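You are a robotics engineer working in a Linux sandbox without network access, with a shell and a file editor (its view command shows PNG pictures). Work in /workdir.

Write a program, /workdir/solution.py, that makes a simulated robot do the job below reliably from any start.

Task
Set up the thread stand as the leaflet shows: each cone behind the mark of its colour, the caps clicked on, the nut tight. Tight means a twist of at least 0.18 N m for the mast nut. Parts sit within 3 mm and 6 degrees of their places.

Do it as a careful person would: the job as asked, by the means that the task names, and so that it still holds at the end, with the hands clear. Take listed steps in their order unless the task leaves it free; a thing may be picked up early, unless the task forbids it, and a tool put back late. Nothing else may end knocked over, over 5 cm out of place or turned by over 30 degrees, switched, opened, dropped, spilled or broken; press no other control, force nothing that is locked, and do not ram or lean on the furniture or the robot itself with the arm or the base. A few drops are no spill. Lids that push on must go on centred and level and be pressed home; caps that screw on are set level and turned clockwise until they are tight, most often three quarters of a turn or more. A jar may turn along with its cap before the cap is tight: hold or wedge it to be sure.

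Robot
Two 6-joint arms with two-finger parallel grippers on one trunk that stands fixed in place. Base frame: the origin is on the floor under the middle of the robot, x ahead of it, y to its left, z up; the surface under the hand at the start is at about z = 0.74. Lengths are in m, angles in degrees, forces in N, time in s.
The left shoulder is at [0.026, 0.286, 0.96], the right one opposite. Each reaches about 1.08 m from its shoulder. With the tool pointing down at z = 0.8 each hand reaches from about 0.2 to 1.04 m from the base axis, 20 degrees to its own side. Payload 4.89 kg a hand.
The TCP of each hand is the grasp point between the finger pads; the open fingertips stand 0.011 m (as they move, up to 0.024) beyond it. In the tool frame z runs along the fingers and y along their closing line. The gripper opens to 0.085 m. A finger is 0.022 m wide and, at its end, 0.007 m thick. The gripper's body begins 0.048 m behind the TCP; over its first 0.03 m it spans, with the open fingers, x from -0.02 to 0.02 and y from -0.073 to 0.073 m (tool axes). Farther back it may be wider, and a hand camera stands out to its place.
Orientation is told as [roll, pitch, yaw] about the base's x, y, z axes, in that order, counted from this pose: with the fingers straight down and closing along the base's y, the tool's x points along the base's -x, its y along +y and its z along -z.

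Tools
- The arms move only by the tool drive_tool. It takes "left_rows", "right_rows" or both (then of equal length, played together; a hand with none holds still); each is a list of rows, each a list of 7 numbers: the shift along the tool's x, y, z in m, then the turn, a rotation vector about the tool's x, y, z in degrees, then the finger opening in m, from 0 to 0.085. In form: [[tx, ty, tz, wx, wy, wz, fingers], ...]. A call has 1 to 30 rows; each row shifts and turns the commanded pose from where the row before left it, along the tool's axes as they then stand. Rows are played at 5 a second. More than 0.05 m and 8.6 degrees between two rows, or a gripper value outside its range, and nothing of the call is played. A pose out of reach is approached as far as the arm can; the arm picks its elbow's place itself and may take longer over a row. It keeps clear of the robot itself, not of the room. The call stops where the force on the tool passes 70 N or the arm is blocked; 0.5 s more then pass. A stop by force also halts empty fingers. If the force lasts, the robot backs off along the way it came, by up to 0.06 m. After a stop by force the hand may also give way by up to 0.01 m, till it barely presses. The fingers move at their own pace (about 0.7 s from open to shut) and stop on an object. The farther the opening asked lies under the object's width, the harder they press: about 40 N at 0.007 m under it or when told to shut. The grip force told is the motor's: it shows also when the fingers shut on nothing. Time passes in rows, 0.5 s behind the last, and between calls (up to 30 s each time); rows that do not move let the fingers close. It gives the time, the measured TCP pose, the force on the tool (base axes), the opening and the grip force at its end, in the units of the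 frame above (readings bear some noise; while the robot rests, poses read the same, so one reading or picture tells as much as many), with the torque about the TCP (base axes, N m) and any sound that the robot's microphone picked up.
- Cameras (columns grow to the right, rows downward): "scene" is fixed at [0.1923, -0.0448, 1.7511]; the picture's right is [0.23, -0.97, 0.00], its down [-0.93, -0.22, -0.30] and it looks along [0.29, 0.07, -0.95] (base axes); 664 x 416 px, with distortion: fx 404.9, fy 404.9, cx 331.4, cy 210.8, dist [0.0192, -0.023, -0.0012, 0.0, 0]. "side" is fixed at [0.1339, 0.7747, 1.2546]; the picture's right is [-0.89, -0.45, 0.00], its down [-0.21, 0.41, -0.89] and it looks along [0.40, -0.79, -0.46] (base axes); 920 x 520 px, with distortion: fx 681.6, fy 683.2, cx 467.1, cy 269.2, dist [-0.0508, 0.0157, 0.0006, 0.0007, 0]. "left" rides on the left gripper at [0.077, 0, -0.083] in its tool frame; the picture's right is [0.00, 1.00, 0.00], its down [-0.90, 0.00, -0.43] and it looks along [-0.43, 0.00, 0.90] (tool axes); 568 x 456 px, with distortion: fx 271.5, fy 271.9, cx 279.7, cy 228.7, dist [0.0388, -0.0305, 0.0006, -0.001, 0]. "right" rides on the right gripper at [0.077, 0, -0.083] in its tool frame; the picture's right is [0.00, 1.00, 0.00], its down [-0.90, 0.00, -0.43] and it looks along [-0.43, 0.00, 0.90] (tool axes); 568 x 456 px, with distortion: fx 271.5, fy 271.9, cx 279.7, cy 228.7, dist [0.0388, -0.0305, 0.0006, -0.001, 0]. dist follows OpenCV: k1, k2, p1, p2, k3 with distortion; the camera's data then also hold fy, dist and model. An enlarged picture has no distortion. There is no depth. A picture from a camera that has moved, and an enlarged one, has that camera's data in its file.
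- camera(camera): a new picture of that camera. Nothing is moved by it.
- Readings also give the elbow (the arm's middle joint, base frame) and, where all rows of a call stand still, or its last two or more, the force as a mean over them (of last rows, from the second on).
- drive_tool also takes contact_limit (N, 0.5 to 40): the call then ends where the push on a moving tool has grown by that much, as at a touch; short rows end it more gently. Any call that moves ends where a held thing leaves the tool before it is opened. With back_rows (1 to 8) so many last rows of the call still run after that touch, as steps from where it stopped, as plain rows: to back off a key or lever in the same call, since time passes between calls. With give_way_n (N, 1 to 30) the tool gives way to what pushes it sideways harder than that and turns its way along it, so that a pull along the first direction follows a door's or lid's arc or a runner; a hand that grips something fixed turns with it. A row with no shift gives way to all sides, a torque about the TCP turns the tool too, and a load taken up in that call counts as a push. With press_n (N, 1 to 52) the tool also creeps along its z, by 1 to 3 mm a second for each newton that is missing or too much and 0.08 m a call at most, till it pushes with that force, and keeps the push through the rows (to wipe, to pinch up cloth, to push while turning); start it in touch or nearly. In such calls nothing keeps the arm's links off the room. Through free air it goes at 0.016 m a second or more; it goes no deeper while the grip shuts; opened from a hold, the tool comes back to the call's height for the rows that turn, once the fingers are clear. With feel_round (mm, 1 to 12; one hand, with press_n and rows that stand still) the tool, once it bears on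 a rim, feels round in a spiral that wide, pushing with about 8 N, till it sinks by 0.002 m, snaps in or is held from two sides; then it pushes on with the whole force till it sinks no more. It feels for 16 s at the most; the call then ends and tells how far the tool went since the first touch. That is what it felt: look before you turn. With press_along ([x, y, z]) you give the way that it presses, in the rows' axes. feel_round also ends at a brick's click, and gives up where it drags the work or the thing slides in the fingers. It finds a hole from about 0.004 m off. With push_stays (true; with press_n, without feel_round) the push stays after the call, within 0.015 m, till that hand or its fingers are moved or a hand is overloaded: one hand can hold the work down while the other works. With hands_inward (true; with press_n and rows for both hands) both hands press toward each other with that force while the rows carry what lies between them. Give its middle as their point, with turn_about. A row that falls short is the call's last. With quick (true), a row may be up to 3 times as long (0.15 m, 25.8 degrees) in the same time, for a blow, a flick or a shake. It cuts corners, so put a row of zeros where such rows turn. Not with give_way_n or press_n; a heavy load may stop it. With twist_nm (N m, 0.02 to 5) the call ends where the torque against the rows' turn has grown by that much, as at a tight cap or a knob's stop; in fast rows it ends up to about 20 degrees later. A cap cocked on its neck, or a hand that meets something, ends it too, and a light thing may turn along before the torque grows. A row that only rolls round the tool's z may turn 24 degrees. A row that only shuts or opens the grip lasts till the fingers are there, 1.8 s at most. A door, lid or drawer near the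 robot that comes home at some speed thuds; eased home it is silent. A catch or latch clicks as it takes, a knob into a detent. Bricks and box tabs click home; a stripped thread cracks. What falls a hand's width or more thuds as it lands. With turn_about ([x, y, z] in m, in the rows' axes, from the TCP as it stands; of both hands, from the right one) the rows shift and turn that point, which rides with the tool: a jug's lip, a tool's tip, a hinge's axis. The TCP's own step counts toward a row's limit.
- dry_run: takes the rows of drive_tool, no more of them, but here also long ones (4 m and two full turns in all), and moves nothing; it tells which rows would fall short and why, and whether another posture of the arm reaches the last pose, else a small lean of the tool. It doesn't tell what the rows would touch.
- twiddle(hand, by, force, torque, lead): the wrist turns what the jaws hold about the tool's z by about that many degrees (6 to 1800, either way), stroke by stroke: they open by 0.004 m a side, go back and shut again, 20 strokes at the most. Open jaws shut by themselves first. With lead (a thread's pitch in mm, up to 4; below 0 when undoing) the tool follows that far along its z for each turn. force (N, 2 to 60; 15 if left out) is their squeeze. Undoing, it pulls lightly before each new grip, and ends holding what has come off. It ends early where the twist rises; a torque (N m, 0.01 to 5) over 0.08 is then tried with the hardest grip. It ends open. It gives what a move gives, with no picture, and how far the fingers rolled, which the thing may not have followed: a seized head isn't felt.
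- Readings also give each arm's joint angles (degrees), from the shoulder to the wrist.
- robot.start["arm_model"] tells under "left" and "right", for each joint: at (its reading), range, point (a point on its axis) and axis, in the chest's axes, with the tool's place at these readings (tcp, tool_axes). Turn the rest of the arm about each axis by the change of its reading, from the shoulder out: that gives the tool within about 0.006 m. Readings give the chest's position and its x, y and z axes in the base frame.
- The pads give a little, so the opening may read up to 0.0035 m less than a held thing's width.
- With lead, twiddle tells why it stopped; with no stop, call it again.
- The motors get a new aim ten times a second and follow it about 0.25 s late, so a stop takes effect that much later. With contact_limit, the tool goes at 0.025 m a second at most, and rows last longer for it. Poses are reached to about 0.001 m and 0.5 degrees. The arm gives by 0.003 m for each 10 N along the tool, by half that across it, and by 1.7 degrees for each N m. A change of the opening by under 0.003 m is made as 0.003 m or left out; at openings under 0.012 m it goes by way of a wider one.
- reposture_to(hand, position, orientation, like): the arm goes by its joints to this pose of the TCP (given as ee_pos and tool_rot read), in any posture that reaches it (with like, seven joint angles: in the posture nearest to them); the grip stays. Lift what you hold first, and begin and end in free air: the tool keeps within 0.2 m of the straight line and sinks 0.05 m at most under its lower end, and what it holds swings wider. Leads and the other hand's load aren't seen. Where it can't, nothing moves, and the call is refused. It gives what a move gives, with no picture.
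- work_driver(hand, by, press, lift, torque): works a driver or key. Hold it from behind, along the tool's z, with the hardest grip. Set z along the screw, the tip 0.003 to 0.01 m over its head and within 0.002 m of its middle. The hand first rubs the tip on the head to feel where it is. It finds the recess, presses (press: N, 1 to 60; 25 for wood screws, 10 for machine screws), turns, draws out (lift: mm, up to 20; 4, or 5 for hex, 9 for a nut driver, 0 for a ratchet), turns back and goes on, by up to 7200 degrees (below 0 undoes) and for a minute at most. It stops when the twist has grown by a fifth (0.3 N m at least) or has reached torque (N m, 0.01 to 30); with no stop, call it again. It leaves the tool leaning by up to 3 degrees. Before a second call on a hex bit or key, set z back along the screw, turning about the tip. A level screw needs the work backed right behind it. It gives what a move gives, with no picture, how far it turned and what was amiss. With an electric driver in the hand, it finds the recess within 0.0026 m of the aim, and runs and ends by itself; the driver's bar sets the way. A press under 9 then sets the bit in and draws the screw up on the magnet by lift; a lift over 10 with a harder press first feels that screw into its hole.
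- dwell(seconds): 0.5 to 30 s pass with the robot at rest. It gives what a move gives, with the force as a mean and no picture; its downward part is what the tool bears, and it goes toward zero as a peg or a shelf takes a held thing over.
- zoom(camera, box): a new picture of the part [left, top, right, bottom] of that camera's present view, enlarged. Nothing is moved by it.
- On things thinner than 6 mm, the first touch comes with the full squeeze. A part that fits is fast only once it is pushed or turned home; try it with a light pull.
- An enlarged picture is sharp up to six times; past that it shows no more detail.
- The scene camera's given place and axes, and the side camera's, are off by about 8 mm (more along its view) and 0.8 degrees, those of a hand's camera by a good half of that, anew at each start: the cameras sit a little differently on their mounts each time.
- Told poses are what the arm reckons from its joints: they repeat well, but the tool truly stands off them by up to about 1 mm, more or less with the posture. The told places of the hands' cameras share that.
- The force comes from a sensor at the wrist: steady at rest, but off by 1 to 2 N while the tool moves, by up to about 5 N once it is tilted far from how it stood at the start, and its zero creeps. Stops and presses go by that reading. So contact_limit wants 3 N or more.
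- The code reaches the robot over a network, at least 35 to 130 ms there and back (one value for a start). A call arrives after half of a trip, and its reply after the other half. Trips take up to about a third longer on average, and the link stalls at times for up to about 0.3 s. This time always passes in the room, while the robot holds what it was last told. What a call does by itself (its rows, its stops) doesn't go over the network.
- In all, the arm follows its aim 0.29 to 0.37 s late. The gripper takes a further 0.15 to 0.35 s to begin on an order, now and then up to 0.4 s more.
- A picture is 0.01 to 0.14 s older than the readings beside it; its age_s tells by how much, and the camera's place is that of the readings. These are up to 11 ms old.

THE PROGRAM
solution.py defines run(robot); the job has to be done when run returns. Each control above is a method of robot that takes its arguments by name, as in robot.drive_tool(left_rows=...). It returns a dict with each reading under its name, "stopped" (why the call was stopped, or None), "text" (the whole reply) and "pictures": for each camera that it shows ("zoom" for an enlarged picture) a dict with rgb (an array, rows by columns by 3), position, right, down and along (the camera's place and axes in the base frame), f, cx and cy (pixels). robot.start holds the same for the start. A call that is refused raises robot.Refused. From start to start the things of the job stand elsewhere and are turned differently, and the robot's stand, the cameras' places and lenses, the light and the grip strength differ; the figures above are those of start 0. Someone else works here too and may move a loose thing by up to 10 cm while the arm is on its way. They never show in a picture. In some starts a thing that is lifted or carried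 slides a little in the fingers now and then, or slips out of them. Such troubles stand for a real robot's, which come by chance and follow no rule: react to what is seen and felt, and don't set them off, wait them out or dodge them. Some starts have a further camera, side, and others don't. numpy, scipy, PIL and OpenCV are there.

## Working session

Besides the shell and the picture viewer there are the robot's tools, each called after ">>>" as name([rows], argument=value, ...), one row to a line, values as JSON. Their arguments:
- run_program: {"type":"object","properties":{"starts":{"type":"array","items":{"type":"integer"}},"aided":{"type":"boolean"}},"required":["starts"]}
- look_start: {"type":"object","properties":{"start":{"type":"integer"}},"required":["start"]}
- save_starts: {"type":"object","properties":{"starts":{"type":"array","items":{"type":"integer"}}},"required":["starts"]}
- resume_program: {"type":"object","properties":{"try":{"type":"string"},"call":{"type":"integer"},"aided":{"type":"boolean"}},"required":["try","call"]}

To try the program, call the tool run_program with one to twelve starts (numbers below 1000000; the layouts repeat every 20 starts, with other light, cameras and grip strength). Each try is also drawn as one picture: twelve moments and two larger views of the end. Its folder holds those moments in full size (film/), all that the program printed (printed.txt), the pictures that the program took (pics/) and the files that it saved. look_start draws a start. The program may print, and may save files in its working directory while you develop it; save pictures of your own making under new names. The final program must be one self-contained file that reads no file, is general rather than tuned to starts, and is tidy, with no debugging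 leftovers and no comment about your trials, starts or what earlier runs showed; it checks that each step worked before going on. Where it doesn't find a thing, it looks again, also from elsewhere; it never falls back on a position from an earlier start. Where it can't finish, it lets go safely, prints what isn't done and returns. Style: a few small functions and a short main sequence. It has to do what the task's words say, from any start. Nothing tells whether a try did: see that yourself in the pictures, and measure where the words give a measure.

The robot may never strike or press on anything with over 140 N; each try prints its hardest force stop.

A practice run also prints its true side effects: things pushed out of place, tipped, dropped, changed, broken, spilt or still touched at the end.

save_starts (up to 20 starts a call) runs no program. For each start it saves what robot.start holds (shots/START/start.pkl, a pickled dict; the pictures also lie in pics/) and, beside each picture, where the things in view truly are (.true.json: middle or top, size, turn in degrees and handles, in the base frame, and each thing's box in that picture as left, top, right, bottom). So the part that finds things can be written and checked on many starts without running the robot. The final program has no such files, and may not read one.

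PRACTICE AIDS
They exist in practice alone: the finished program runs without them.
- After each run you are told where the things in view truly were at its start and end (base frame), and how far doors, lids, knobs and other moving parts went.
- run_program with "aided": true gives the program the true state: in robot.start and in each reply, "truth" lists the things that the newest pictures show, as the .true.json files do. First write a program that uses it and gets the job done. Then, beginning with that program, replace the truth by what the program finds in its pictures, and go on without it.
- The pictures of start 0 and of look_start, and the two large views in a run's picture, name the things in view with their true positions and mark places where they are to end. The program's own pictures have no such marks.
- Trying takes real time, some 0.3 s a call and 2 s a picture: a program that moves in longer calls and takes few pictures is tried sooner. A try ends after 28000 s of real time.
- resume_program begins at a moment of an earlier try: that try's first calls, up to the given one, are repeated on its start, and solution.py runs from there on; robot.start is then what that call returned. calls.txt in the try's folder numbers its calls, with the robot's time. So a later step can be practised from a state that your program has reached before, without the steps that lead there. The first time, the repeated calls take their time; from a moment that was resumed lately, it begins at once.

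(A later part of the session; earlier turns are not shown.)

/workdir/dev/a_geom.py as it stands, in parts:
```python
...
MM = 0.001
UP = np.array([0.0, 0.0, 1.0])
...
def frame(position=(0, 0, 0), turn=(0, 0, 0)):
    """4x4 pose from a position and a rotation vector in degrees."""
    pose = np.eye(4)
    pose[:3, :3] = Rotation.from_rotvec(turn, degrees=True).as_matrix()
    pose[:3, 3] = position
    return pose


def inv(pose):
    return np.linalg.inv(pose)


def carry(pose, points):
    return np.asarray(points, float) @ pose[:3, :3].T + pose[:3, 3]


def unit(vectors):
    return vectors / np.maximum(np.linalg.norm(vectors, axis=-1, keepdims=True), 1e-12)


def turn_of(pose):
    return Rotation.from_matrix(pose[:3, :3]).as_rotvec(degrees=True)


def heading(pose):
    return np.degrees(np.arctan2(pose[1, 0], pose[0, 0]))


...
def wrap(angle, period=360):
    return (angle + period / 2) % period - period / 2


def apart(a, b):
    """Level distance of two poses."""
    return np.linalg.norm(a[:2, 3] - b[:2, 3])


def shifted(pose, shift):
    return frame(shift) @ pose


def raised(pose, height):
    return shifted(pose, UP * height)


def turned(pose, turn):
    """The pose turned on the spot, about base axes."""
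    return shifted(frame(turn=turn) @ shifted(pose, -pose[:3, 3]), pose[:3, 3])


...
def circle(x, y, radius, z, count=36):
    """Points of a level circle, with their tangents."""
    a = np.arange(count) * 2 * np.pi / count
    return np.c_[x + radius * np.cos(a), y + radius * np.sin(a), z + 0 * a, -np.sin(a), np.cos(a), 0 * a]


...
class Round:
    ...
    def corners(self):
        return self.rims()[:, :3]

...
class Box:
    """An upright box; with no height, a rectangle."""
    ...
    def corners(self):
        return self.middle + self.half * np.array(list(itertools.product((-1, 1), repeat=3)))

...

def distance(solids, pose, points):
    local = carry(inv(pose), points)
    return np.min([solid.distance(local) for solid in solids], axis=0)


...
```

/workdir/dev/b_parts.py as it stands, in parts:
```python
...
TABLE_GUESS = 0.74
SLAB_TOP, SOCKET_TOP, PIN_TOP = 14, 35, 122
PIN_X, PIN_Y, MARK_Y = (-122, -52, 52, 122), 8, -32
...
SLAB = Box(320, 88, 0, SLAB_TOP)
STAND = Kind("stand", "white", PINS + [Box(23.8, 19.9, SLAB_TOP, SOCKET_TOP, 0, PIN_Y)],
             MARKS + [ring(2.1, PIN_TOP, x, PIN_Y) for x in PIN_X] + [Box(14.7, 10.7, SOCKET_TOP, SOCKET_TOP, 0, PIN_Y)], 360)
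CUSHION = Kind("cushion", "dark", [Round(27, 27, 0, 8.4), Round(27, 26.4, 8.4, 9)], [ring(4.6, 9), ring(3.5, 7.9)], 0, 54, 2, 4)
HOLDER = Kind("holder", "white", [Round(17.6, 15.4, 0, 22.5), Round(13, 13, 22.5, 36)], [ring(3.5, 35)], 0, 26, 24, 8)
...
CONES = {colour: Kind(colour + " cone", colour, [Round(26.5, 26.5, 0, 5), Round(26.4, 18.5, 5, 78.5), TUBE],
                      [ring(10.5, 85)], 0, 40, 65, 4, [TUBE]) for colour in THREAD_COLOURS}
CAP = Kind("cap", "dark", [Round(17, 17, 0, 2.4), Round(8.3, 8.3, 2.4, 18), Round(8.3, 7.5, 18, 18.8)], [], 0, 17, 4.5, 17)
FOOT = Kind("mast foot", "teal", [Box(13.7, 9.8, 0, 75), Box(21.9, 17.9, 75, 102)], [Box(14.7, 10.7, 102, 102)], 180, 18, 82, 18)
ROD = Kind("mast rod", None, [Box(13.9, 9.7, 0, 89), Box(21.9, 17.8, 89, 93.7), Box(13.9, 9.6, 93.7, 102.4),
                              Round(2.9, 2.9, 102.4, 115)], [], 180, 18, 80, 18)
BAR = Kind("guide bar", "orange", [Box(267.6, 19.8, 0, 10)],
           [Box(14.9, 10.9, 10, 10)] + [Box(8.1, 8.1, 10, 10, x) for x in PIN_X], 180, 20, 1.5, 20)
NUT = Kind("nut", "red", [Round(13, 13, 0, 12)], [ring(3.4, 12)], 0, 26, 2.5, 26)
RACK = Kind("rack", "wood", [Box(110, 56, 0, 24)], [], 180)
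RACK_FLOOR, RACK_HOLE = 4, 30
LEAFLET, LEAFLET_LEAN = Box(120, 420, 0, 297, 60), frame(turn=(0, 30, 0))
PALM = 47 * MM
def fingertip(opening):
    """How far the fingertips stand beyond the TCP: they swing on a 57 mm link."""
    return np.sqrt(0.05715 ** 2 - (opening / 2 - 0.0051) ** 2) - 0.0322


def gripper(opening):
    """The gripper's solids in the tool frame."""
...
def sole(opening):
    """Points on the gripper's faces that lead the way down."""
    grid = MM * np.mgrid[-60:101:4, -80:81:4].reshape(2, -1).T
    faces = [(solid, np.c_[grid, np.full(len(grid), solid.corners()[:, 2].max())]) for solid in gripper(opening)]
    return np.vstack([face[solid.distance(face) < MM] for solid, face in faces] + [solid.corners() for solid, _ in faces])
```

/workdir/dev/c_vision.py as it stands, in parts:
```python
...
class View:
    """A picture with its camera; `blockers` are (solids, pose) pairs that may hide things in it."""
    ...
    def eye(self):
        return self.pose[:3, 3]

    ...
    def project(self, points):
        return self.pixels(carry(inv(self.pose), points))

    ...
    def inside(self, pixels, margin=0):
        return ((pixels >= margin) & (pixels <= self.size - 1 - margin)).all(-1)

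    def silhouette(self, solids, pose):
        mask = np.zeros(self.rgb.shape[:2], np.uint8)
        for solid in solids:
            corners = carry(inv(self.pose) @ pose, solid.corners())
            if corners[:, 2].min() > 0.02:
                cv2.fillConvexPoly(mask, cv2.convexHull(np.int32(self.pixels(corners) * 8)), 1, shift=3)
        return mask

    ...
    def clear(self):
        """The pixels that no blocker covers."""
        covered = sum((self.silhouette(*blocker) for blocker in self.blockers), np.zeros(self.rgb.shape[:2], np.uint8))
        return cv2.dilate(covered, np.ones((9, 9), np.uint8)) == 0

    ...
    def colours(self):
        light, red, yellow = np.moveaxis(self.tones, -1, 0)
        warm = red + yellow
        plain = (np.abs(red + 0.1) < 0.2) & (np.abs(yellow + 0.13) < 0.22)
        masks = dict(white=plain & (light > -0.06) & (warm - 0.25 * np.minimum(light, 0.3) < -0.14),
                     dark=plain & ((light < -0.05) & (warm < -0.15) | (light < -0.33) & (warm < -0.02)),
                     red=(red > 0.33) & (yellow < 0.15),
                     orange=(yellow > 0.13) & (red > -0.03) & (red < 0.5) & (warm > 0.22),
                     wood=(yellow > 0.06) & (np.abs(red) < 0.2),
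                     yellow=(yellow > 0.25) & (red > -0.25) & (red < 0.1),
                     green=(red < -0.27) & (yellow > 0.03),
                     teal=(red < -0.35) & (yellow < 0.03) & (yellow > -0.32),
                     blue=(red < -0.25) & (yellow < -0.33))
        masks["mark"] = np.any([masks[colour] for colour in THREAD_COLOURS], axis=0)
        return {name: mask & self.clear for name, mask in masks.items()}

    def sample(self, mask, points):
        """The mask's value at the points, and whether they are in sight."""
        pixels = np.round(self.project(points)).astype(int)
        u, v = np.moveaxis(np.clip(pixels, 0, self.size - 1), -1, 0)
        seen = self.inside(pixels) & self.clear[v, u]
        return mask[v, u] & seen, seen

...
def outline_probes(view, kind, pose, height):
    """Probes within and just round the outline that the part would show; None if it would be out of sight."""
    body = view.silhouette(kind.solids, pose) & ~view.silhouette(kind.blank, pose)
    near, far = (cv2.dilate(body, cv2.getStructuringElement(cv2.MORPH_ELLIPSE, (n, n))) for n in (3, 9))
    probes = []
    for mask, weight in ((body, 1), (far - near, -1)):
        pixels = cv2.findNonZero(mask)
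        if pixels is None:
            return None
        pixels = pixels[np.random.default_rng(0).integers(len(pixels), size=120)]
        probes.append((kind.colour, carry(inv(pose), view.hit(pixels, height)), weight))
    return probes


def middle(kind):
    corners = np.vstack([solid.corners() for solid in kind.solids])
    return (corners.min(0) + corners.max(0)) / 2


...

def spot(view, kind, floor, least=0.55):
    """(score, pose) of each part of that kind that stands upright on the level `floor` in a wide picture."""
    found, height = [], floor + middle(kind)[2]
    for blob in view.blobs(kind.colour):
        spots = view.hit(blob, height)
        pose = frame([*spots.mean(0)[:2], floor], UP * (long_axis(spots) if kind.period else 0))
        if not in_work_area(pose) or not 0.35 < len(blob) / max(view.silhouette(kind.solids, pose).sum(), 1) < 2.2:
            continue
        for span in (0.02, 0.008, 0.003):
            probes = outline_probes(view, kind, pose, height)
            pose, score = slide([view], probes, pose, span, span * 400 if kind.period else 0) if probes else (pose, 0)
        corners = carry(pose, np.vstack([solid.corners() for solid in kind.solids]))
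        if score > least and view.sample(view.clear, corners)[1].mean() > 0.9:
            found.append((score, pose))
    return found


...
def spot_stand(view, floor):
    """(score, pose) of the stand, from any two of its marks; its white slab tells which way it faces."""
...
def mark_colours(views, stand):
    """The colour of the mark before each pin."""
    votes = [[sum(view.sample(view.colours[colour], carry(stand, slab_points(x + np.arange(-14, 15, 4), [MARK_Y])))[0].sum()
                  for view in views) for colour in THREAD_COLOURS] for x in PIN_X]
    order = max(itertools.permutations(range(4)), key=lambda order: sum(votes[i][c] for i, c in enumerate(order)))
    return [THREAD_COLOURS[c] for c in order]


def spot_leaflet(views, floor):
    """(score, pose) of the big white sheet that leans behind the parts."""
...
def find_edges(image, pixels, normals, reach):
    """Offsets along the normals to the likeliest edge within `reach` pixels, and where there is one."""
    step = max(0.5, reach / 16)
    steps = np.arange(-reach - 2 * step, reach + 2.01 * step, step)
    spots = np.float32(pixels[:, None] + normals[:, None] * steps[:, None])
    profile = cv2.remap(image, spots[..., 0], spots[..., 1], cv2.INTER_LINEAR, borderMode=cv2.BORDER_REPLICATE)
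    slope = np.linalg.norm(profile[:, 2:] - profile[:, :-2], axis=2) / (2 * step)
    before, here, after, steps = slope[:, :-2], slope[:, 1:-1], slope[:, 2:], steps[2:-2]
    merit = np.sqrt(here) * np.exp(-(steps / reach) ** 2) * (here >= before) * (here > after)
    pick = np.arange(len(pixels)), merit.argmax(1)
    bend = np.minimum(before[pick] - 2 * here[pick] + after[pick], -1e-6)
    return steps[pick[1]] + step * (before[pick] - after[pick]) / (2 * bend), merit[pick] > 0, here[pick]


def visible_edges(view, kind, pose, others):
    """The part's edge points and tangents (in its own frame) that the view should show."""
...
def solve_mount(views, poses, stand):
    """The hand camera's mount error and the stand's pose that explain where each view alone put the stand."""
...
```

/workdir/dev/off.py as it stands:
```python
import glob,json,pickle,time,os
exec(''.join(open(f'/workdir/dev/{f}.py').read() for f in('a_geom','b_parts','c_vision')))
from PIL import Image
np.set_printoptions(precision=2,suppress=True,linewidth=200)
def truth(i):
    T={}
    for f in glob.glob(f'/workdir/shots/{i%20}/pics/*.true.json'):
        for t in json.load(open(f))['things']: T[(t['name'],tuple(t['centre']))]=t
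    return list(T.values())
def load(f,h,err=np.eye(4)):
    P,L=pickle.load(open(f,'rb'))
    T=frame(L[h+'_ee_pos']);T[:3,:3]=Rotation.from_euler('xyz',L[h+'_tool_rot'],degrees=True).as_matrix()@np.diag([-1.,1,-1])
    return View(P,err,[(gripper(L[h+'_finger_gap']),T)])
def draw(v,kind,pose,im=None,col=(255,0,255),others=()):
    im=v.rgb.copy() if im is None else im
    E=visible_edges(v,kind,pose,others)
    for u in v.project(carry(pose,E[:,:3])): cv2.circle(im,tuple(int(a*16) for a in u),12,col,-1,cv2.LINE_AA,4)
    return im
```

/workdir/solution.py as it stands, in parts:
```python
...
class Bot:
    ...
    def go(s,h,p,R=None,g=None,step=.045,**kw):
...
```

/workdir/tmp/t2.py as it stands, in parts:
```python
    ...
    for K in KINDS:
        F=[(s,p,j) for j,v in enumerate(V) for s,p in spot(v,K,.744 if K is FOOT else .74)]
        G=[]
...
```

View /workdir/tmp/a.png

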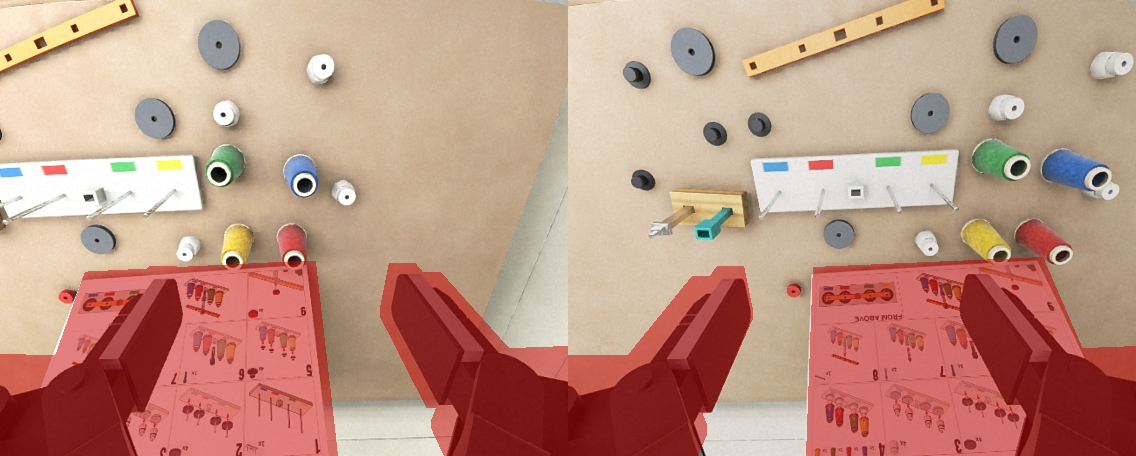

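```bash
cd /workdir && python3 - <<'EOF'
p='dev/c_vision.py'; s=open(p).read()
s=s.replace('''    near, far = (cv2.dilate(body, cv2.getStructuringElement(cv2.MORPH_ELLIPSE, (n, n))) for n in (3, 9))
    probes = []
    for mask, weight in ((body, 1), (far - near, -1)):''','''    thin, thick = (cv2.getStructuringElement(cv2.MORPH_ELLIPSE, (n, n)) for n in (3, 9))
    probes = []
    for mask, weight in ((cv2.erode(body, thin), 1), (cv2.dilate(body, thick) - cv2.dilate(body, thin), -1)):''')
open(p,'w').write(s)
EOF
sed -i 's/\[v.blockers.append.*for v in V\];//' tmp/t2.py; sed -i 's/F=\[(s,p,j) for j,v in enumerate(V) for s,p in spot(v,K,.744 if K is FOOT else .74)\]/F=[(s,p,j) for j,v in enumerate(V) for s,p in spot(v,K,.744 if K is FOOT else .74,.68) if not v.sample(v.silhouette([LEAFLET],leaf@LEAFLET_LEAN),p[:3,3])[0]]/' tmp/t2.py; python3 tmp/t2.py | sed 's/\[[^]]*\]\([ ;]\)/\1/g; s/    / /g'
```

```text
20  cushio 3x1.00(1) 8x1.00(2) 7x1.00(2) 3x1.00(1); holder 5x1.00(2) 6x1.00(0) 6x1.00(1) 3x0.92(1); yellow 4x0.95(3); green  3x0.90(2); red co 1x0.85(10); blue c 3x0.92(4); cap 6x1.00 6x1.00 4x1.00 6x0.99; nut 3x1.00 1x0.74; guide  4x1.00(4); mast f 4x0.89(2); rack 4x0.90 1x0.73;6.0
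21  cushio 3x1.00(2) 5x1.00(1) 3x1.00(2) 4x1.00(2); holder 4x1.00(1) 3x1.00(2) 3x0.99(1) 3x0.98(0) 1x0.69[0.56,-0.25]!; yellow 4x0.94(7); green  6x0.95(7); red co 3x0.90(5); blue c 2x0.87(9); cap 6x1.00 3x1.00 6x1.00 3x0.99; nut 6x1.00 1x0.69 1x0.69; guide  1x1.00(2); mast f 4x0.97(3); rack 3x0.96;5.6
23  cushio 5x1.00(2) 3x1.00(1) 3x1.00(1) 1x0.99(3); holder 5x1.00(1) 4x1.00(2) 6x0.98(0) 3x0.94(1); yellow 4x0.95(5); green  6x0.88(5); red co 4x0.88(7); blue c 5x0.86(3); cap 3x1.00 3x1.00 3x0.99 3x0.98; nut 4x1.00 1x0.74; guide  3x1.00(1); mast f 4x0.99(1); rack 4x0.93;5.3
26  cushio 8x1.00(1) 3x1.00(1) 3x1.00(2) 1x1.00(1); holder 6x1.00(2) 4x1.00(3) 3x0.97(3) 3x0.97(2); yellow 6x0.96(4); green  3x0.93(5); red co 3x0.85(5); blue c 5x0.87(2); cap 3x0.99 3x0.98 3x0.97 3x0.97 1x0.70 1x0.69; nut 4x1.00 1x0.72; guide  3x1.00(3); mast f 4x0.88(0); rack 4x0.87;5.6
28  cushio 3x1.00(2) 7x1.00(2) 8x1.00(1) 3x1.00(2); holder 6x1.00(4) 6x1.00(1) 3x0.99(1) 6x0.99(1); yellow 4x0.93(3); green  6x0.93(5); red co 4x0.88(8); blue c 3x0.83(5); cap 6x1.00 4x1.00 3x1.00 6x1.00; nut 4x1.00; guide  3x1.00(2); mast f 6x0.88(3); rack 4x0.93 1x0.71;5.8
30  cushio 3x1.00(1) 3x1.00(2) 6x1.00(4) 3x1.00(2); holder 4x1.00(2) 7x1.00(4) 3x0.98(1) 3x0.97(3) 1x0.72[0.55,-0.32]!; yellow 4x0.93(5); green  3x0.88(5); red co 3x0.88(3); blue c 5x0.88(9); cap 6x1.00 3x1.00 3x1.00 3x0.97; nut 6x1.00 1x0.72; guide  2x1.00(2); mast f 6x0.97(4); rack 3x0.82;5.3
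32  cushio 3x1.00(1) 4x1.00(1) 3x1.00(1) 4x1.00(1); holder 6x1.00(2) 5x1.00(2) 3x0.99(0) 4x0.98(3); yellow 5x0.97(9); green  3x0.92(8); red co 4x0.86(9); blue c 3x0.91(10); cap 3x1.00 6x1.00 6x1.00 4x1.00; nut 3x1.00 1x0.68; guide  5x1.00(2); mast f 4x0.88(3); rack 3x0.90 1x0.73;5.6
33  cushio 6x1.00(4) 6x1.00(4) 6x1.00(4) 6x1.00(3); holder 7x1.00(7) 6x1.00(8) 4x0.99(4) 3x0.98(5); yellow 4x0.96(7); green  4x0.97(8); red co 4x0.91[0.78,0.33]!; blue c 4x0.93(7); cap 6x1.00 4x1.00 4x1.00 6x0.98; nut 6x1.00; guide  2x0.98(5); mast f 4x0.82(8); rack 4x0.92 1x0.80;5.3
35  cushio 3x1.00(3) 4x1.00(3) 6x1.00(3) 6x1.00(3) 1x0.72[0.33,0.30]!; holder 3x1.00(2) 5x0.98(1) 6x0.98(4) 3x0.97(4); yellow 5x0.95(5); green  3x0.89(5); red co 4x0.88(2); blue c 4x0.89(5); cap 6x1.00 5x1.00 4x1.00 6x1.00 1x0.75; nut 6x1.00; guide  3x1.00(3); mast f 4x0.89(3); rack 4x0.93 1x0.80 1x0.75;5.4
36  cushio 4x1.00(5) 7x1.00(5) 2x1.00(5) 1x0.93(2); holder 5x1.00(1) 7x1.00(6) 7x1.00(3) 4x0.99(2); yellow 5x0.91(3); green  3x0.87(3); red co 3x0.85(4); blue c 3x0.83(6); cap 3x0.97 3x0.97 6x0.97 3x0.96; nut 5x1.00 1x0.71; guide  3x1.00(3); mast f 4x0.88(1); rack 3x0.84;4.5
37  cushio 4x1.00(2) 3x1.00(2) 4x1.00(2) 3x0.97(2); holder 6x1.00(3) 6x1.00(3) 3x1.00(0) 2x1.00(1); yellow 6x0.94(6); green  6x0.90(4); red co 5x0.86(7); blue c 3x0.80(5); cap 3x1.00 5x0.98 3x0.97 2x0.97; nut 4x1.00; guide  2x0.99(1); mast f 4x0.88(2); rack 4x0.93 1x0.70 1x0.68;5.2
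39  cushio 3x1.00(1) 7x1.00(1) 1x1.00(2) 3x1.00(2); holder 6x1.00(1) 7x1.00(1) 3x0.99(3) 3x0.97(2); yellow 3x0.90(4); green  3x0.93(5); red co 4x0.88(6); blue c 5x0.83(2); cap 3x1.00 3x1.00 3x1.00 3x1.00; nut 4x1.00; guide  3x1.00(4); mast f 5x0.91(2); rack 5x0.88;5.0
```

```bash
cd /workdir && cat > dev/d_arm.py <<'EOF'


# ---------------------------------------------------------------- the arms

class Setback(Exception):
    """Something went wrong that may be tried again."""


DOWN = np.diag([-1.0, 1, -1, 1])
WIDE_OPEN, MOST_YAW = 0.085, 118


def tool_pose(position, yaw=0):
    """Fingers straight down."""
    return frame(position, UP * yaw) @ DOWN


def yaw_of(tool):
    return heading(tool @ DOWN)


def rows_between(start, goal, opening):
    """Rows of drive_tool for a straight move; the wrist never turns through the back."""
    turns = np.array([turn_of(start @ DOWN), turn_of(goal @ DOWN)])
    count = int(max(np.linalg.norm(goal[:3, 3] - start[:3, 3]) / 0.045, np.linalg.norm(turns[1] - turns[0]) / 8)) + 1
    poses = [frame((1 - t) * start[:3, 3] + t * goal[:3, 3], (1 - t) * turns[0] + t * turns[1]) @ DOWN
             for t in np.linspace(0, 1, count + 1)]
    steps = [inv(a) @ b for a, b in zip(poses, poses[1:])]
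    return [[*step[:3, 3].tolist(), *turn_of(step).tolist(), float(opening)] for step in steps]


class Arm:
    """One arm with its gripper and its camera."""

    def __init__(self, robot, name, side):
        self.robot, self.name, self.side = robot, name, side
        self.shoulder = np.array([0.06, side * 0.42, 0.96])
        self.read(robot.start)
        self.aim, self.opening = self.pose, WIDE_OPEN
        self.lens = robot.start["pictures"][name]
        self.mount, self.mount_error = inv(self.pose) @ View(self.lens).told, np.eye(4)
        self.kind = self.held = None

    def read(self, reply):
        self.pose = frame(reply[self.name + "_ee_pos"])
        self.pose[:3, :3] = Rotation.from_euler("xyz", reply[self.name + "_tool_rot"], degrees=True).as_matrix() @ DOWN[:3, :3]
        self.gap = min(reply[self.name + "_finger_gap"], WIDE_OPEN)
        self.reply = reply

    def overreach(self, tool):
        """How far the pose lies out of reach, and the level way back toward the shoulder."""
        offset = self.shoulder - tool[:3, 3]
        reach = 0.1 + np.sqrt(max(0.805 ** 2 - (offset[2] - 0.242) ** 2, 0))
        return np.linalg.norm(offset[:2]) - reach, unit(offset * (1, 1, 0))

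    def pulled_in(self, tool):
        beyond, inward = self.overreach(tool)
        return shifted(tool, max(beyond, 0) * inward)

    def play(self, rows, **options):
        """Plays rows and tells why they were stopped, if they were."""
        for first in range(0, len(rows), 30):
            self.read(self.robot.drive_tool(**{self.name + "_rows": rows[first:first + 30]}, **options))
            if self.reply["stopped"]:
                break
        return self.reply["stopped"]

    def still(self, count):
        return [[0.0] * 6 + [float(self.opening)]] * count

    def move(self, *goals, touch=None):
        """Goes through the poses. With `touch` (N) it may end early at a contact, and tells whether it did."""
        rows = [row for a, b in zip((self.aim, *goals), goals) for row in rows_between(a, b, self.opening)]
        stopped = self.play(rows, contact_limit=touch) if touch else self.play(rows + self.still(2))
        short = np.linalg.norm(self.pose[:3, 3] - goals[-1][:3, 3]) > 0.004
        self.aim = self.pose if stopped or short else goals[-1]
        self.check_hold()
        if (stopped or short) and not touch:
            raise Setback(f"the {self.name} arm was held up ({stopped})")
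        return bool(stopped)

    def press(self, force, **options):
        self.play(self.still(5), press_n=force, **options)
        self.aim = self.pose
        self.check_hold()

    def fingers(self, opening):
        self.opening = float(np.clip(opening, 0, WIDE_OPEN))
        self.play(self.still(1))

    def check_hold(self):
        if self.kind and self.gap < self.kind.width * MM - min(self.kind.squeeze - 0.6, 6) * MM:
            name, self.kind, self.held = self.kind.name, None, None
            raise Setback(f"the {name} left the fingers")

    def view(self, picture):
        return View(picture, self.mount_error, [(gripper(self.gap), self.pose)])

    def look(self):
        return self.view(self.robot.camera(camera=self.name)["pictures"][self.name])

    def zoom(self, points):
        """An enlarged picture round the points."""
        wide = View(self.lens)
        pixels = wide.pixels(carry(inv(self.pose @ self.mount @ self.mount_error), points))
        half = wide.size / 2 * np.clip(((np.ptp(pixels, axis=0) + 30) / wide.size).max(), 0.17, 1)
        centre = np.clip((pixels.min(0) + pixels.max(0)) / 2, half, wide.size - half)
        box = [int(round(edge)) for edge in (*(centre - half), *(centre + half))]
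        return self.view(self.robot.zoom(camera=self.name, box=box)["pictures"]["zoom"])
EOF
cat > dev/e_bench.py <<'EOF'


# ---------------------------------------------------------------- what is where

Part = namedtuple("Part", "kind pose score doubt")
LOOSE_KINDS = [CUSHION, HOLDER, *CONES.values(), CAP, RACK, BAR, NUT]
RACK_SPACE = [Box(110, 56, 0, 24), Box(86, 22, 0, 120)]


class Bench:
    """All that is known of the table: the stand, the leaflet, the loose parts and those fitted so far."""

    def __init__(self):
        self.table, self.stand, self.leaflet, self.colours = TABLE_GUESS, None, None, None
        self.loose, self.fitted = [], []

    def on_stand(self):
        return [(kind.solids, self.stand @ seat) for kind, seat in self.fitted]

    def obstacles(self, but=None):
        things = [(RACK_SPACE if part.kind is RACK else part.kind.solids, part.pose) for part in self.loose if part is not but]
        return things + self.on_stand() + [(STAND.solids + [SLAB], self.stand), ([LEAFLET], self.leaflet @ LEAFLET_LEAN)]

    def top(self):
        """The height that a carried thing has to clear."""
        return max([self.table + PIN_TOP * MM] + [carry(pose, corners(solids))[:, 2].max() for solids, pose in self.on_stand()])

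    def room(self, points, but=None):
        """How far the points stay from everything, up to 3 cm."""
        near = [thing for thing in self.obstacles(but) if np.linalg.norm(thing[1][:2, 3] - points[0, :2]) < 0.45]
        return min([0.03] + [distance(solids, pose, points).min() for solids, pose in near])

    def taken(self, view, pose):
        """Whether a find is really a drawing on the leaflet or a piece of the stand."""
        place = pose[:3, 3] + UP * 0.005
        return view.sample(view.silhouette([LEAFLET], self.leaflet @ LEAFLET_LEAN), place)[0] \
            or distance([SLAB], self.stand, place) < 0.008

    def gone(self, view, part):
        """Whether the view shows that the part's colour has left its place."""
        probes = outline_probes(view, part.kind, part.pose, part.pose[2, 3] + middle(part.kind)[2])
        if probes is None or not view.inside(view.project(carry(part.pose, corners(part.kind.solids)))).all():
            return False
        spots = carry(part.pose, probes[0][1])
        bare, seen = view.sample(view.colours["table"], spots)
        return seen.mean() > 0.7 and bare.sum() > 0.6 * seen.sum()

    def observe(self, view):
        """Brings the loose parts and the stand up to date with a wide picture."""
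        score, stand = spot_stand(view, self.stand[2, 3])
        if score > 0.75 and np.abs(carry(stand, SLAB.corners()) - carry(self.stand, SLAB.corners())).max() > 0.015:
            self.stand = stand
        self.loose = [part._replace(doubt=part.doubt + 0.02) for part in self.loose if not self.gone(view, part)]
        for kind in LOOSE_KINDS:
            for score, pose in spot(view, kind, self.table):
                part = Part(kind, pose, score, apart(pose, view.pose) + 0.3 * view.eye[2])
                rivals = [other for other in self.loose if apart(other.pose, pose) < 0.024]
                if not self.taken(view, pose) and all(part.doubt - part.score < other.doubt - other.score for other in rivals):
                    self.loose = [other for other in self.loose if not any(other is rival for rival in rivals)] + [part]

    def forget(self, part):
        self.loose = [other for other in self.loose if other is not part]


def park(arm):
    arm.opening = WIDE_OPEN
    arm.move(shifted(arm.aim, UP * np.clip(1.05 - arm.aim[2, 3], 0, 1)), tool_pose([0.42, arm.side * 0.48, 1.1]))


def overview(arm):
    """Wide pictures of the arm's side of the table and of its middle."""
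    views = []
    for x, y, lean in ((0.42, 0.33, 10), (0.62, 0.32, 0), (0.62, 0, 0), (0.45, 0, 0)):
        arm.move(turned(tool_pose([x, arm.side * y, 1.1]), (0, lean, 0)))
        views.append(arm.look())
    return views


def calibrate(arm, stand):
    """Looks at the stand from five sides to learn how the camera sits on the hand; gives the stand's pose and the views."""
    views, poses = [], []
    for yaw, lean in ((0, 0), (-80, 0), (-40, 22), (40, 22), (80, 0)):
        target = carry(stand, [0, 0, SLAB_TOP * MM])
        tool = turned(tool_pose((0, 0, 0), yaw), lean * np.cross(unit((target - arm.shoulder) * (1, 1, 0)), UP))
        sight = carry(tool, [-0.3, 0, 0.95])
        arm.move(arm.pulled_in(shifted(tool, target + sight * 0.29 / sight[2] - carry(tool, arm.mount[:3, 3]))))
        view = arm.look()
        score, pose = spot_stand(view, stand[2, 3])
        if score < 0.5:
            raise Setback("the stand is out of sight")
        views.append(view)
        poses.append(fit([view], STAND, pose, (4, 4, 6, 0.8, 0.8, 1.5), (5, 4, 3, 2, 1.2, 0.7, 0.5))[0])
    error, stand, _ = solve_mount(views, poses, frame([*poses[0][:2, 3], TABLE_GUESS], UP * heading(poses[0])))
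    for _ in range(2):
        for view in views:
            view.pose = view.told @ error
        poses = [fit([view], STAND, stand, (2, 2, 2, 0.4, 0.4, 0.5), (2.5, 1.5, 1, 0.7, 0.5))[0] for view in views]
        error, stand, miss = solve_mount(views, poses, frame([*stand[:2, 3], TABLE_GUESS], UP * heading(stand)))
    if miss > 0.8:
        raise Setback("the views of the stand disagree")
    arm.mount_error = error
    return stand, views


def get_bearings(arms, bench):
    """Surveys the table with both hands and calibrates their cameras."""
    overviews, close_views, heights = [], [], []
    for arm in arms:
        park(arm)
    for arm in arms:
        views = overview(arm)
        score, stand = max((spot_stand(view, TABLE_GUESS) for view in views), key=lambda found: found[0])
        if score < 0.5:
            raise Setback("the stand was not found")
        bench.stand, close = calibrate(arm, stand)
        park(arm)
        for view in views:
            view.pose = view.told @ arm.mount_error
        overviews, close_views, heights = overviews + views, close, heights + [bench.stand[2, 3]]
    bench.table = np.mean(heights)
    bench.colours = mark_colours(close_views, bench.stand)
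    bench.leaflet = spot_leaflet(overviews, bench.table)[1]
    for view in overviews:
        bench.observe(view)
EOF
cat > dev/f_job.py <<'EOF'


# ---------------------------------------------------------------- handling

# seat: the part's place in the stand's frame; entry: how far above it the part first meets its mate; push: force that seats it.
Step = namedtuple("Step", "kind seat entry push")
MARGIN = 6 * MM


def steps(colours):
    """The leaflet's steps in their order."""
    def step(kind, x, z, mate_top, push=0):
        return Step(kind, frame(MM * np.array([x, PIN_Y, z])), (mate_top - z) * MM, push)

    return ([step(CUSHION, x, 14, PIN_TOP) for x in PIN_X] + [step(HOLDER, x, 23, PIN_TOP) for x in PIN_X]
            + [step(CONES[colour], x, 23, PIN_TOP) for x, colour in zip(PIN_X, colours)]
            + [step(CAP, x, 108, PIN_TOP, 48) for x in PIN_X]
            + [step(FOOT, 0, 14, SOCKET_TOP, 48), step(ROD, 0, 94, 116, 48), step(BAR, 0, 187.7, 196.4, 30), step(NUT, 0, 197.7, 209)])


def hang(kind):
    """How far a held part's underside lies below the TCP."""
    return kind.tips * MM + fingertip(kind.width * MM)


def best_yaw(bench, kind, pose, height, but=None, liked=0):
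    """The hand's yaw for that part with the most room round the gripper, its TCP at `height`."""
    points = sole(kind.width * MM + 2 * MARGIN)
    yaws = [wrap(heading(pose) + flip) for flip in (0, 180)] if kind.period else wrap(np.arange(-180, 180, 15) + wrap(liked, 15))
    merits = {yaw: min(bench.room(carry(tool_pose([*pose[:2, 3], height], yaw), points), but), 0.016) - 1e-5 * abs(yaw - liked)
              for yaw in yaws if abs(yaw) < MOST_YAW}
    return max(merits, key=merits.get)


def travel(arm, bench, goal):
    """Up over everything, across before the leaflet and down to the goal."""
    height = max(bench.top() + 0.02 + (hang(arm.kind) if arm.kind else 0.03), 0.93)
    ends = [raised(pose, max(height - pose[2, 3], 0)) for pose in (arm.aim, goal)]
    fronts = [shifted(pose, -bench.leaflet[:3, 0] * max(carry(inv(bench.leaflet), pose[:3, 3])[0], 0)) for pose in ends]
    arm.move(*map(arm.pulled_in, (ends[0], *fronts, ends[1], goal)))


def stance(part, kind):
    """Where a part of that kind may stand, given the find: the mast's parts stand in the rack."""
    if part.kind is RACK:
        return [part.pose @ frame([side * RACK_HOLE * MM, 0, RACK_FLOOR * MM]) for side in (-1, 1)]
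    return [part.pose]


def candidates(bench, kind):
    return [part for part in bench.loose if part.kind is (RACK if kind in (FOOT, ROD) else kind)]


def measure(arm, bench, part, kind):
    """The part's pose from an enlarged picture."""
    guesses = [pose if kind.period else frame(pose[:3, 3], UP * yaw_of(arm.pose)) for pose in stance(part, kind)]
    view = arm.zoom(np.vstack([carry(pose, corners(kind.solids)) for pose in guesses]))
    others = [(RACK.solids, part.pose)] if part.kind is RACK else []
    lean = 2 if others else 0.1
    fits = [fit([view], kind, pose, (5, 5, 0.7, lean, lean, 4 if kind.period else 0.01), (5, 4, 3, 2, 1.2, 0.7, 0.5), others)
            for pose in guesses]
    pose, share = max(fits, key=lambda found: found[1])
    if share < 0.4:
        bench.forget(part)
        raise Setback(f"no {kind.name} where it seemed to be")
    return pose


def pick(arm, bench, part, kind):
    """Looks at the part from above, then from near, and grips it."""
    arm.opening = WIDE_OPEN
    grip_height = stance(part, kind)[0][2, 3] + hang(kind)
    yaw = best_yaw(bench, kind, part.pose, grip_height, part)
    travel(arm, bench, tool_pose([*part.pose[:2, 3], max(0.93, bench.top() + 0.05)], yaw))
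    bench.observe(arm.look())
    part = min(candidates(bench, kind), key=lambda other: apart(other.pose, part.pose), default=None)
    if part is None or apart(part.pose, arm.aim) > 0.06:
        raise Setback(f"the {kind.name} has been moved")
    pose = measure(arm, bench, part, kind)
    yaw = best_yaw(bench, kind, pose, grip_height, part, yaw)
    near = pose[2, 3] + corners(kind.solids)[:, 2].max() + 0.04
    arm.opening = kind.width * MM + 2 * MARGIN
    arm.move(arm.pulled_in(tool_pose([*pose[:2, 3], arm.aim[2, 3]], yaw)), tool_pose([*pose[:2, 3], near], yaw))
    pose = remeasure(arm, bench, part, kind, pose)
    if kind.period:
        yaw += wrap(heading(pose) - yaw, 180)
    grip = tool_pose(carry(pose, UP * hang(kind)), yaw)
    arm.move(raised(grip, near - grip[2, 3] - 0.01))
    if arm.move(grip, touch=5):
        raise Setback(f"the fingers met something on the way to the {kind.name}")
    arm.fingers((kind.width - kind.squeeze) * MM)
    if part.kind is not RACK:
        bench.forget(part)
    arm.kind, arm.held = kind, centred(kind, inv(arm.pose) @ pose)
    arm.check_hold()


def remeasure(arm, bench, part, kind, pose):
    others = [(RACK.solids, part.pose)] if part.kind is RACK else []
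    lean = 2 if others else 0.1
    view = arm.zoom(carry(pose, corners(kind.solids)))
    pose, share = fit([view], kind, pose, (2, 2, 0.7, lean, lean, 2 if kind.period else 0.01), (2.5, 1.5, 1, 0.6, 0.4, 0.3), others)
    if share < 0.4:
        raise Setback(f"the {kind.name} has been moved")
    return pose


def centred(kind, held):
    """A part's pose in the tool frame once the jaws have centred it and lined it up with them."""
    lean = np.degrees(np.arctan2(held[0, 2], -held[2, 2]))
    along = held[0, 3] + np.tan(np.radians(lean)) * held[2, 3]
    return frame([along, 0, 0], (0, -lean, 0)) @ frame([0, 0, held[2, 3]]) @ DOWN


def sight_held(arm):
    """Measures how the part sits in the fingers."""
    view = arm.zoom(carry(arm.pose @ arm.held, corners(arm.kind.solids)))
    grip = frame(UP * min(hang(arm.kind), corners(arm.kind.solids)[:, 2].max()))
    pose, share = fit([view], arm.kind, arm.pose @ arm.held, (1.5, 0.7, 1.5, 0.7, 2, 0.5 if arm.kind.period else 0.01))
    arm.held = inv(arm.pose) @ pose
    return share


def sight_stand(arm, bench, step):
    """Measures the stand from over the part's seat."""
    wide = arm.look()
    bench.observe(wide)
    mate = carry(bench.stand @ step.seat, corners([Box(50, 50, step.entry / MM - 40, step.entry / MM)]))
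    others = bench.on_stand() + [(arm.kind.solids, arm.pose @ arm.held)]
    stand, share = fit([wide], STAND, bench.stand, (4, 4, 0.5, 0.02, 0.02, 1.5), (5, 3, 2, 1.2, 0.7, 0.5), others)
    stand, share = fit([wide, arm.zoom(mate)], STAND, stand, (1, 1, 0.5, 0.02, 0.02, 0.5), (1.2, 0.7, 0.5, 0.4), others)
    if share < 0.3:
        raise Setback("the stand is not where it was")
    bench.stand = stand


def tool_for(arm, seat, yaw):
    """The tool's pose that puts the held part upright on the seat."""
    spin = heading(seat) + 180 * round(wrap(yaw - heading(seat)) / 180) if arm.kind.period else yaw
    return frame(seat[:3, 3], UP * spin) @ inv(arm.held)


def place(arm, bench, step):
    """Carries the held part over its seat, lowers it onto its mate and lets go."""
    kind = arm.kind
    lowest = max(0, step.entry - hang(kind) - PALM + 0.004)
    seat = bench.stand @ step.seat
    inward = heading(bench.stand) + (180 if step.seat[0, 3] > 0 else 0)
    yaw = best_yaw(bench, kind, seat, seat[2, 3] + lowest + hang(kind), liked=wrap(inward))
    travel(arm, bench, raised(tool_for(arm, seat, yaw), step.entry + 0.02))
    sight_stand(arm, bench, step)
    sight_held(arm)
    seated = tool_for(arm, bench.stand @ step.seat, yaw)
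    arm.move(raised(seated, step.entry + 0.02), raised(seated, step.entry + 0.005))
    if kind is NUT:
        return screw_on(arm, bench, step, seated)
    if arm.move(raised(seated, lowest - (0.003 if step.push else 0)), touch=5) and \
            (step.push or arm.pose[2, 3] - seated[2, 3] > lowest + 0.003):
        arm.press(step.push or 8, feel_round=4)
    left = arm.pose[2, 3] - seated[2, 3] - lowest
    let_go(arm)
    arm.move(raised(arm.aim, max(0, bench.top() + 0.06 - arm.aim[2, 3], seated[2, 3] + 0.06 - arm.aim[2, 3])))
    check(arm, bench, step)
    bench.fitted.append((kind, step.seat))


def screw_on(arm, bench, step, seated):
    arm.move(seated, touch=4)
    for _ in range(4):
        arm.read(arm.robot.twiddle(hand=arm.name, by=1080, force=20, torque=0.26, lead=1.0))
        if arm.reply["stopped"] or "twist" in arm.reply["text"]:
            break
    arm.aim = arm.pose
    let_go(arm)
    arm.move(raised(arm.aim, 0.05))
    check(arm, bench, step)


def check(arm, bench, step):
    seat = bench.stand @ step.seat
    view = arm.zoom(carry(seat, corners(step.kind.solids)))
    pose, share = fit([view], step.kind, seat, (2, 2, 2, 1, 1, 1 if step.kind.period else 0.01), others=bench.on_stand())
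    return inv(seat) @ pose, share


def let_go(arm):
    width, arm.kind, arm.held = arm.kind.width * MM, None, None
    arm.fingers(width + 2 * MARGIN)


def assemble(arms, bench, step):
    seat = bench.stand @ step.seat
    over_seat = raised(seat, step.entry + hang(step.kind) + 0.02)
    options = [(max(arm.overreach(raised(part.pose, 0.15))[0], arm.overreach(over_seat)[0], -0.1) - part.score
                + 0.02 * apart(part.pose, seat) - 0.02 * arm.side * part.pose[1, 3], i, arm)
               for i, part in enumerate(candidates(bench, step.kind)) for arm in arms]
    _, i, arm = min(options, key=lambda option: option[0])
    for other in arms:
        if other is not arm and other.aim[1, 3] * other.side < 0.47 or other.aim[2, 3] < 1.09 and other is not arm:
            park(other)
    pick(arm, bench, candidates(bench, step.kind)[i], step.kind)
    place(arm, bench, step)


def run(robot):
    arms, bench = [Arm(robot, "left", 1), Arm(robot, "right", -1)], Bench()
    get_bearings(arms, bench)
    for step in steps(bench.colours):
        assemble(arms, bench, step)
    for arm in arms:
        park(arm)
EOF
python3 - <<'EOF'
p='/workdir/dev/a_geom.py'; s=open(p).read()
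s=s.replace('''def distance(solids, pose, points):''','''def corners(solids):
    return np.vstack([solid.corners() for solid in solids])


def distance(solids, pose, points):''')
open(p,'w').write(s)
p='/workdir/dev/c_vision.py'; s=open(p).read()
s=s.replace('''    corners = np.vstack([solid.corners() for solid in kind.solids])
    return (corners.min(0) + corners.max(0)) / 2''','''    return (corners(kind.solids).min(0) + corners(kind.solids).max(0)) / 2''')
s=s.replace('''        corners = carry(pose, np.vstack([solid.corners() for solid in kind.solids]))
        if score > least and view.sample(view.clear, corners)[1].mean() > 0.9:''','''        if score > least and view.sample(view.clear, carry(pose, corners(kind.solids)))[1].mean() > 0.9:''')
s=s.replace('''            corners = carry(inv(self.pose) @ pose, solid.corners())
            if corners[:, 2].min() > 0.02:
                cv2.fillConvexPoly(mask, cv2.convexHull(np.int32(self.pixels(corners) * 8)), 1, shift=3)''','''            points = carry(inv(self.pose) @ pose, solid.corners())
            if points[:, 2].min() > 0.02:
                cv2.fillConvexPoly(mask, cv2.convexHull(np.int32(self.pixels(points) * 8)), 1, shift=3)''')
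s=s.replace("least=0.55):","least=0.76):")
s=s.replace("wood=(yellow > 0.06) & (np.abs(red) < 0.2),","wood=(yellow > 0.06) & (np.abs(red) < 0.2),\n                     table=(np.abs(light) < 0.25) & (np.abs(red) < 0.07) & (np.abs(yellow) < 0.06),")
s=s.replace('''    """Offsets along the normals to the likeliest edge within `reach` pixels, and where there is one."""''','''    """Offsets along the normals to the likeliest edge within `reach` pixels, where there is one, and its slope."""''')
open(p,'w').write(s)
EOF
cat > dev/z_debug.py <<'EOF'


# ======================= DEV ONLY =======================
import pickle, time, traceback, os
from PIL import Image
np.set_printoptions(precision=2, suppress=True, linewidth=200)
_LOG = open("log.txt", "w"); _N = [0]; _T0 = time.time()
def log(*a):
    print(f"[{_N[0]}|{time.time()-_T0:.0f}s]", *a, file=_LOG, flush=True)
def pp(p): return f"({p[0,3]*1000:.1f},{p[1,3]*1000:.1f},{p[2,3]*1000:.1f}|{np.round(turn_of(p),1)})"
class _Robot:
    def __init__(s, r): s._r = r; s.start = r.start; s.Refused = r.Refused; s.truth = r.start.get("truth")
    def __getattr__(s, name):
        f = getattr(s._r, name)
        def call(**kw):
            _N[0] += 1
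            r = f(**kw)
            if r.get("truth"): s.truth = r["truth"]
            if name not in ("camera", "zoom"):
                h = kw.get("hand") or ("left" if "left_rows" in kw else "right")
                rows = kw.get(h + "_rows", [])
                opt = {k: v for k, v in kw.items() if not k.endswith("rows")}
                extra = [l for l in r["text"].split("\n") if not l.startswith(("left_", "right_", "chest", "time"))]
                log("  ", name[:5], h[0], len(rows), opt or "", "t", r.get("time"), r.get(h + "_ee_pos"), r.get(h + "_tool_rot"), "F", r.get(h + "_force"),
                    "gap", r.get(h + "_finger_gap"), r.get(h + "_grip_force"), "Tq", r.get(h + "_ft_torque"), "STOP" if r["stopped"] else "", " / ".join(e for e in extra if e.strip() and not e.startswith("Played"))[:400])
            return r
        return call
_fit = fit
def fit(views, kind, guess, spread, *a, **k):
    pose, share = _fit(views, kind, guess, spread, *a, **k)
    others = k.get("others", a[1] if len(a) > 1 else ())
    log("fit", kind.name, "share", round(float(share), 2), pp(pose), "d", pp(inv(guess) @ pose))
    v = views[-1]; im = v.rgb.copy()
    try:
        for u in v.project(carry(pose, visible_edges(v, kind, pose, others)[:, :3])):
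            cv2.circle(im, tuple(int(x * 16) for x in u), 14, (255, 0, 255), -1, cv2.LINE_AA, 4)
        Image.fromarray(im).save(f"f{_N[0]:03d}.jpg", quality=85)
        if KEEP:
            for v in views:
                for key in ("clear", "tones", "colours"): v.__dict__.pop(key, None)
            pickle.dump(([dict(v.__dict__, blockers=[(None, b[1]) for b in v.blockers], gap=getattr(v, "gap", 0)) for v in views], kind.name, guess, spread, pose, share), open(f"f{_N[0]:03d}.pkl", "wb"))
    except Exception as e: log("drawfail", e)
    return pose, share
_view = Arm.view
def _v(self, picture):
    v = _view(self, picture); v.gap = self.gap; return v
Arm.view = _v
def _trace(name):
    f = globals()[name]
    def g(*a, **k):
        log(">", name, *[getattr(x, "name", None) or getattr(getattr(x, "kind", None), "name", "") for x in a])
        try: return f(*a, **k)
        except Setback as e:
            if not getattr(e, "seen", 0): log("SETBACK", e)
            e.seen = 1; raise
    globals()[name] = g
_ALL = {k.name: k for k in [*LOOSE_KINDS, FOOT, ROD]}
def _dump(arms, bench):
    return dict(arms=[{k: (v.name if k == "kind" and v else v) for k, v in a.__dict__.items() if k not in ("robot", "reply")} for a in arms],
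                bench=dict(bench.__dict__, loose=[(p.kind.name, *p[1:]) for p in bench.loose], fitted=[(k.name, s) for k, s in bench.fitted]), n=_N[0])
def _restore(robot, S):
    arms = []
    for d in S["arms"]:
        a = Arm.__new__(Arm); a.__dict__.update(d); a.robot = robot; a.kind = _ALL.get(a.kind); arms.append(a)
    b = Bench(); b.__dict__.update(S["bench"]); b.loose = [Part(_ALL[p[0]], *p[1:]) for p in b.loose]; b.fitted = [(_ALL[k], s) for k, s in b.fitted]
    _N[0] = S["n"]
    return arms, b
_assemble = assemble
def assemble(arms, bench, step):
    k = len(bench.fitted)
    if k >= STOP_AT: raise KeyboardInterrupt
    pickle.dump(_dump(arms, bench), open(f"state{k:02d}.pkl", "wb"))
    log("==== STEP", k, step.kind.name, "loose:", " ".join(f"{p.kind.name[:3]}{p.pose[0,3]*100:.0f},{p.pose[1,3]*100:.0f}" for p in bench.loose))
    return _assemble(arms, bench, step)
for _n in TRACE: _trace(_n)
_run = run
def run(robot):
    robot = _Robot(robot)
    try:
        if RESUME:
            arms, bench = _restore(robot, pickle.load(open(RESUME, "rb")))
            for step in steps(bench.colours)[len(bench.fitted):]: assemble(arms, bench, step)
            for arm in arms: park(arm)
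        else: _run(robot)
    except KeyboardInterrupt: pass
    except Exception: log(traceback.format_exc()); print(traceback.format_exc()[-600:])
    log("END")
EOF
cat > dev/build.sh <<'EOF'
#!/bin/bash
# build.sh final | build.sh [STOP_AT [RESUME]]
cd /workdir
cat dev/a_geom.py dev/b_parts.py dev/c_vision.py dev/d_arm.py dev/e_bench.py dev/f_job.py > solution.py
if [ "$1" != final ]; then
 echo "STOP_AT=${1:-99}; RESUME='$2'; KEEP=${KEEP:-1}; TRACE=[n for n in 'pick place calibrate check sight_held sight_stand screw_on put_down recover stand_up'.split() if n in globals()]" >> solution.py
 cat dev/z_debug.py >> solution.py
fi
python3 -c "import ast;ast.parse(open('solution.py').read())" && wc -l solution.py
EOF
chmod +x dev/build.sh; dev/build.sh 2; python3 -c "exec(open('solution.py').read()); print(len(sole(.05)))"; rm -f log.txt
```

```text
1053 solution.py
2069
```

>>> run_program(starts=[0])

```text
start 0: the program ran to its end; ended at 81 s after 48 calls; force stops 0; side effects: ts pad2 is still touched; picture: runs/007_start0/film.png
truly, at the start (base frame, m): thread stand base middle [0.608, -0.043, 0.801], turned -88.0 degrees; cone cushion middle [0.439, 0.239, 0.744], turned -77.0 degrees; cone holder middle [0.432, -0.094, 0.758], turned 77.0 degrees; thread cone middle [0.718, 0.184, 0.782], turned 179.0 degrees; cone cushion middle [0.42, -0.277, 0.744], turned -156.0 degrees; cone holder middle [0.65, 0.431, 0.758], turned -27.0 degrees; thread cone middle [0.631, 0.182, 0.782], turned -88.0 degrees; cone cushion middle [0.506, 0.142, 0.744], turned 145.0 degrees; cone holder middle [0.549, 0.336, 0.758], turned -59.0 degrees; thread cone middle [0.839, 0.259, 0.782], turned -104.0 degrees; cone cushion middle [0.49, 0.055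, 0.744], turned 93.0 degrees; cone holder middle [0.54, 0.241, 0.758], turned 50.0 degrees; thread cone middle [0.636, 0.28, 0.782], turned -71.0 degrees; mast foot middle [0.659, -0.25, 0.795], turned -86.0 degrees; mast rod middle [0.663, -0.31, 0.802], turned -86.0 degrees; thread guide bar middle [0.71, -0.068, 0.745], turned 99.0 degrees
truly, at the end (base frame, m): thread stand base middle [0.608, -0.043, 0.801], turned -88.0 degrees; cone cushion middle [0.439, 0.239, 0.744], turned -77.0 degrees; cone holder middle [0.432, -0.094, 0.758], turned 77.0 degrees; thread cone middle [0.718, 0.184, 0.782], turned 179.0 degrees; cone cushion middle [0.42, -0.277, 0.744], turned -156.0 degrees; cone holder middle [0.65, 0.431, 0.758], turned -27.0 degrees; thread cone middle [0.631, 0.182, 0.782], turned -88.0 degrees; cone cushion middle [0.505, 0.143, 0.745], turned 144.0 degrees; cone holder middle [0.549, 0.336, 0.758], turned -59.0 degrees; thread cone middle [0.839, 0.259, 0.782], turned -104.0 degrees; cone cushion middle [0.49, 0.055, 0.744], turned 93.0 degrees; cone holder middle [0.54, 0.241, 0.758], turned 50.0 degrees; thread cone middle [0.636, 0.28, 0.782], turned -71.0 degrees; mast foot middle [0.659, -0.25, 0.795], turned -86.0 degrees; mast rod middle [0.663, -0.31, 0.802], turned -86.0 degrees; thread guide bar middle [0.71, -0.068, 0.745], turned 99.0 degrees
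~~^^^^^^^^^^^^^^^^^^^
  File "solution.py", line 1040, in assemble
    return _assemble(arms, bench, step)
  File "solution.py", line 955, in assemble
    pick(arm, bench, candidates(bench, step.kind)[i], step.kind)
    ~~~~^^^^^^^^^^^^^^^^^^^^^^^^^^^^^^^^^^^^^^^^^^^^^^^^^^^^^^^^
  File "solution.py", line 1018, in g
    try: return f(*a, **k)
                ~^^^^^^^^^
  File "solution.py", line 849, in pick
    arm.check_hold()
    ~~~~~~~~~~~~~~^^
  File "solution.py", line 615, in check_hold
    raise Setback(f"the {name} left the fingers")
<run_path>.Setback: the cushion left the fingers
```

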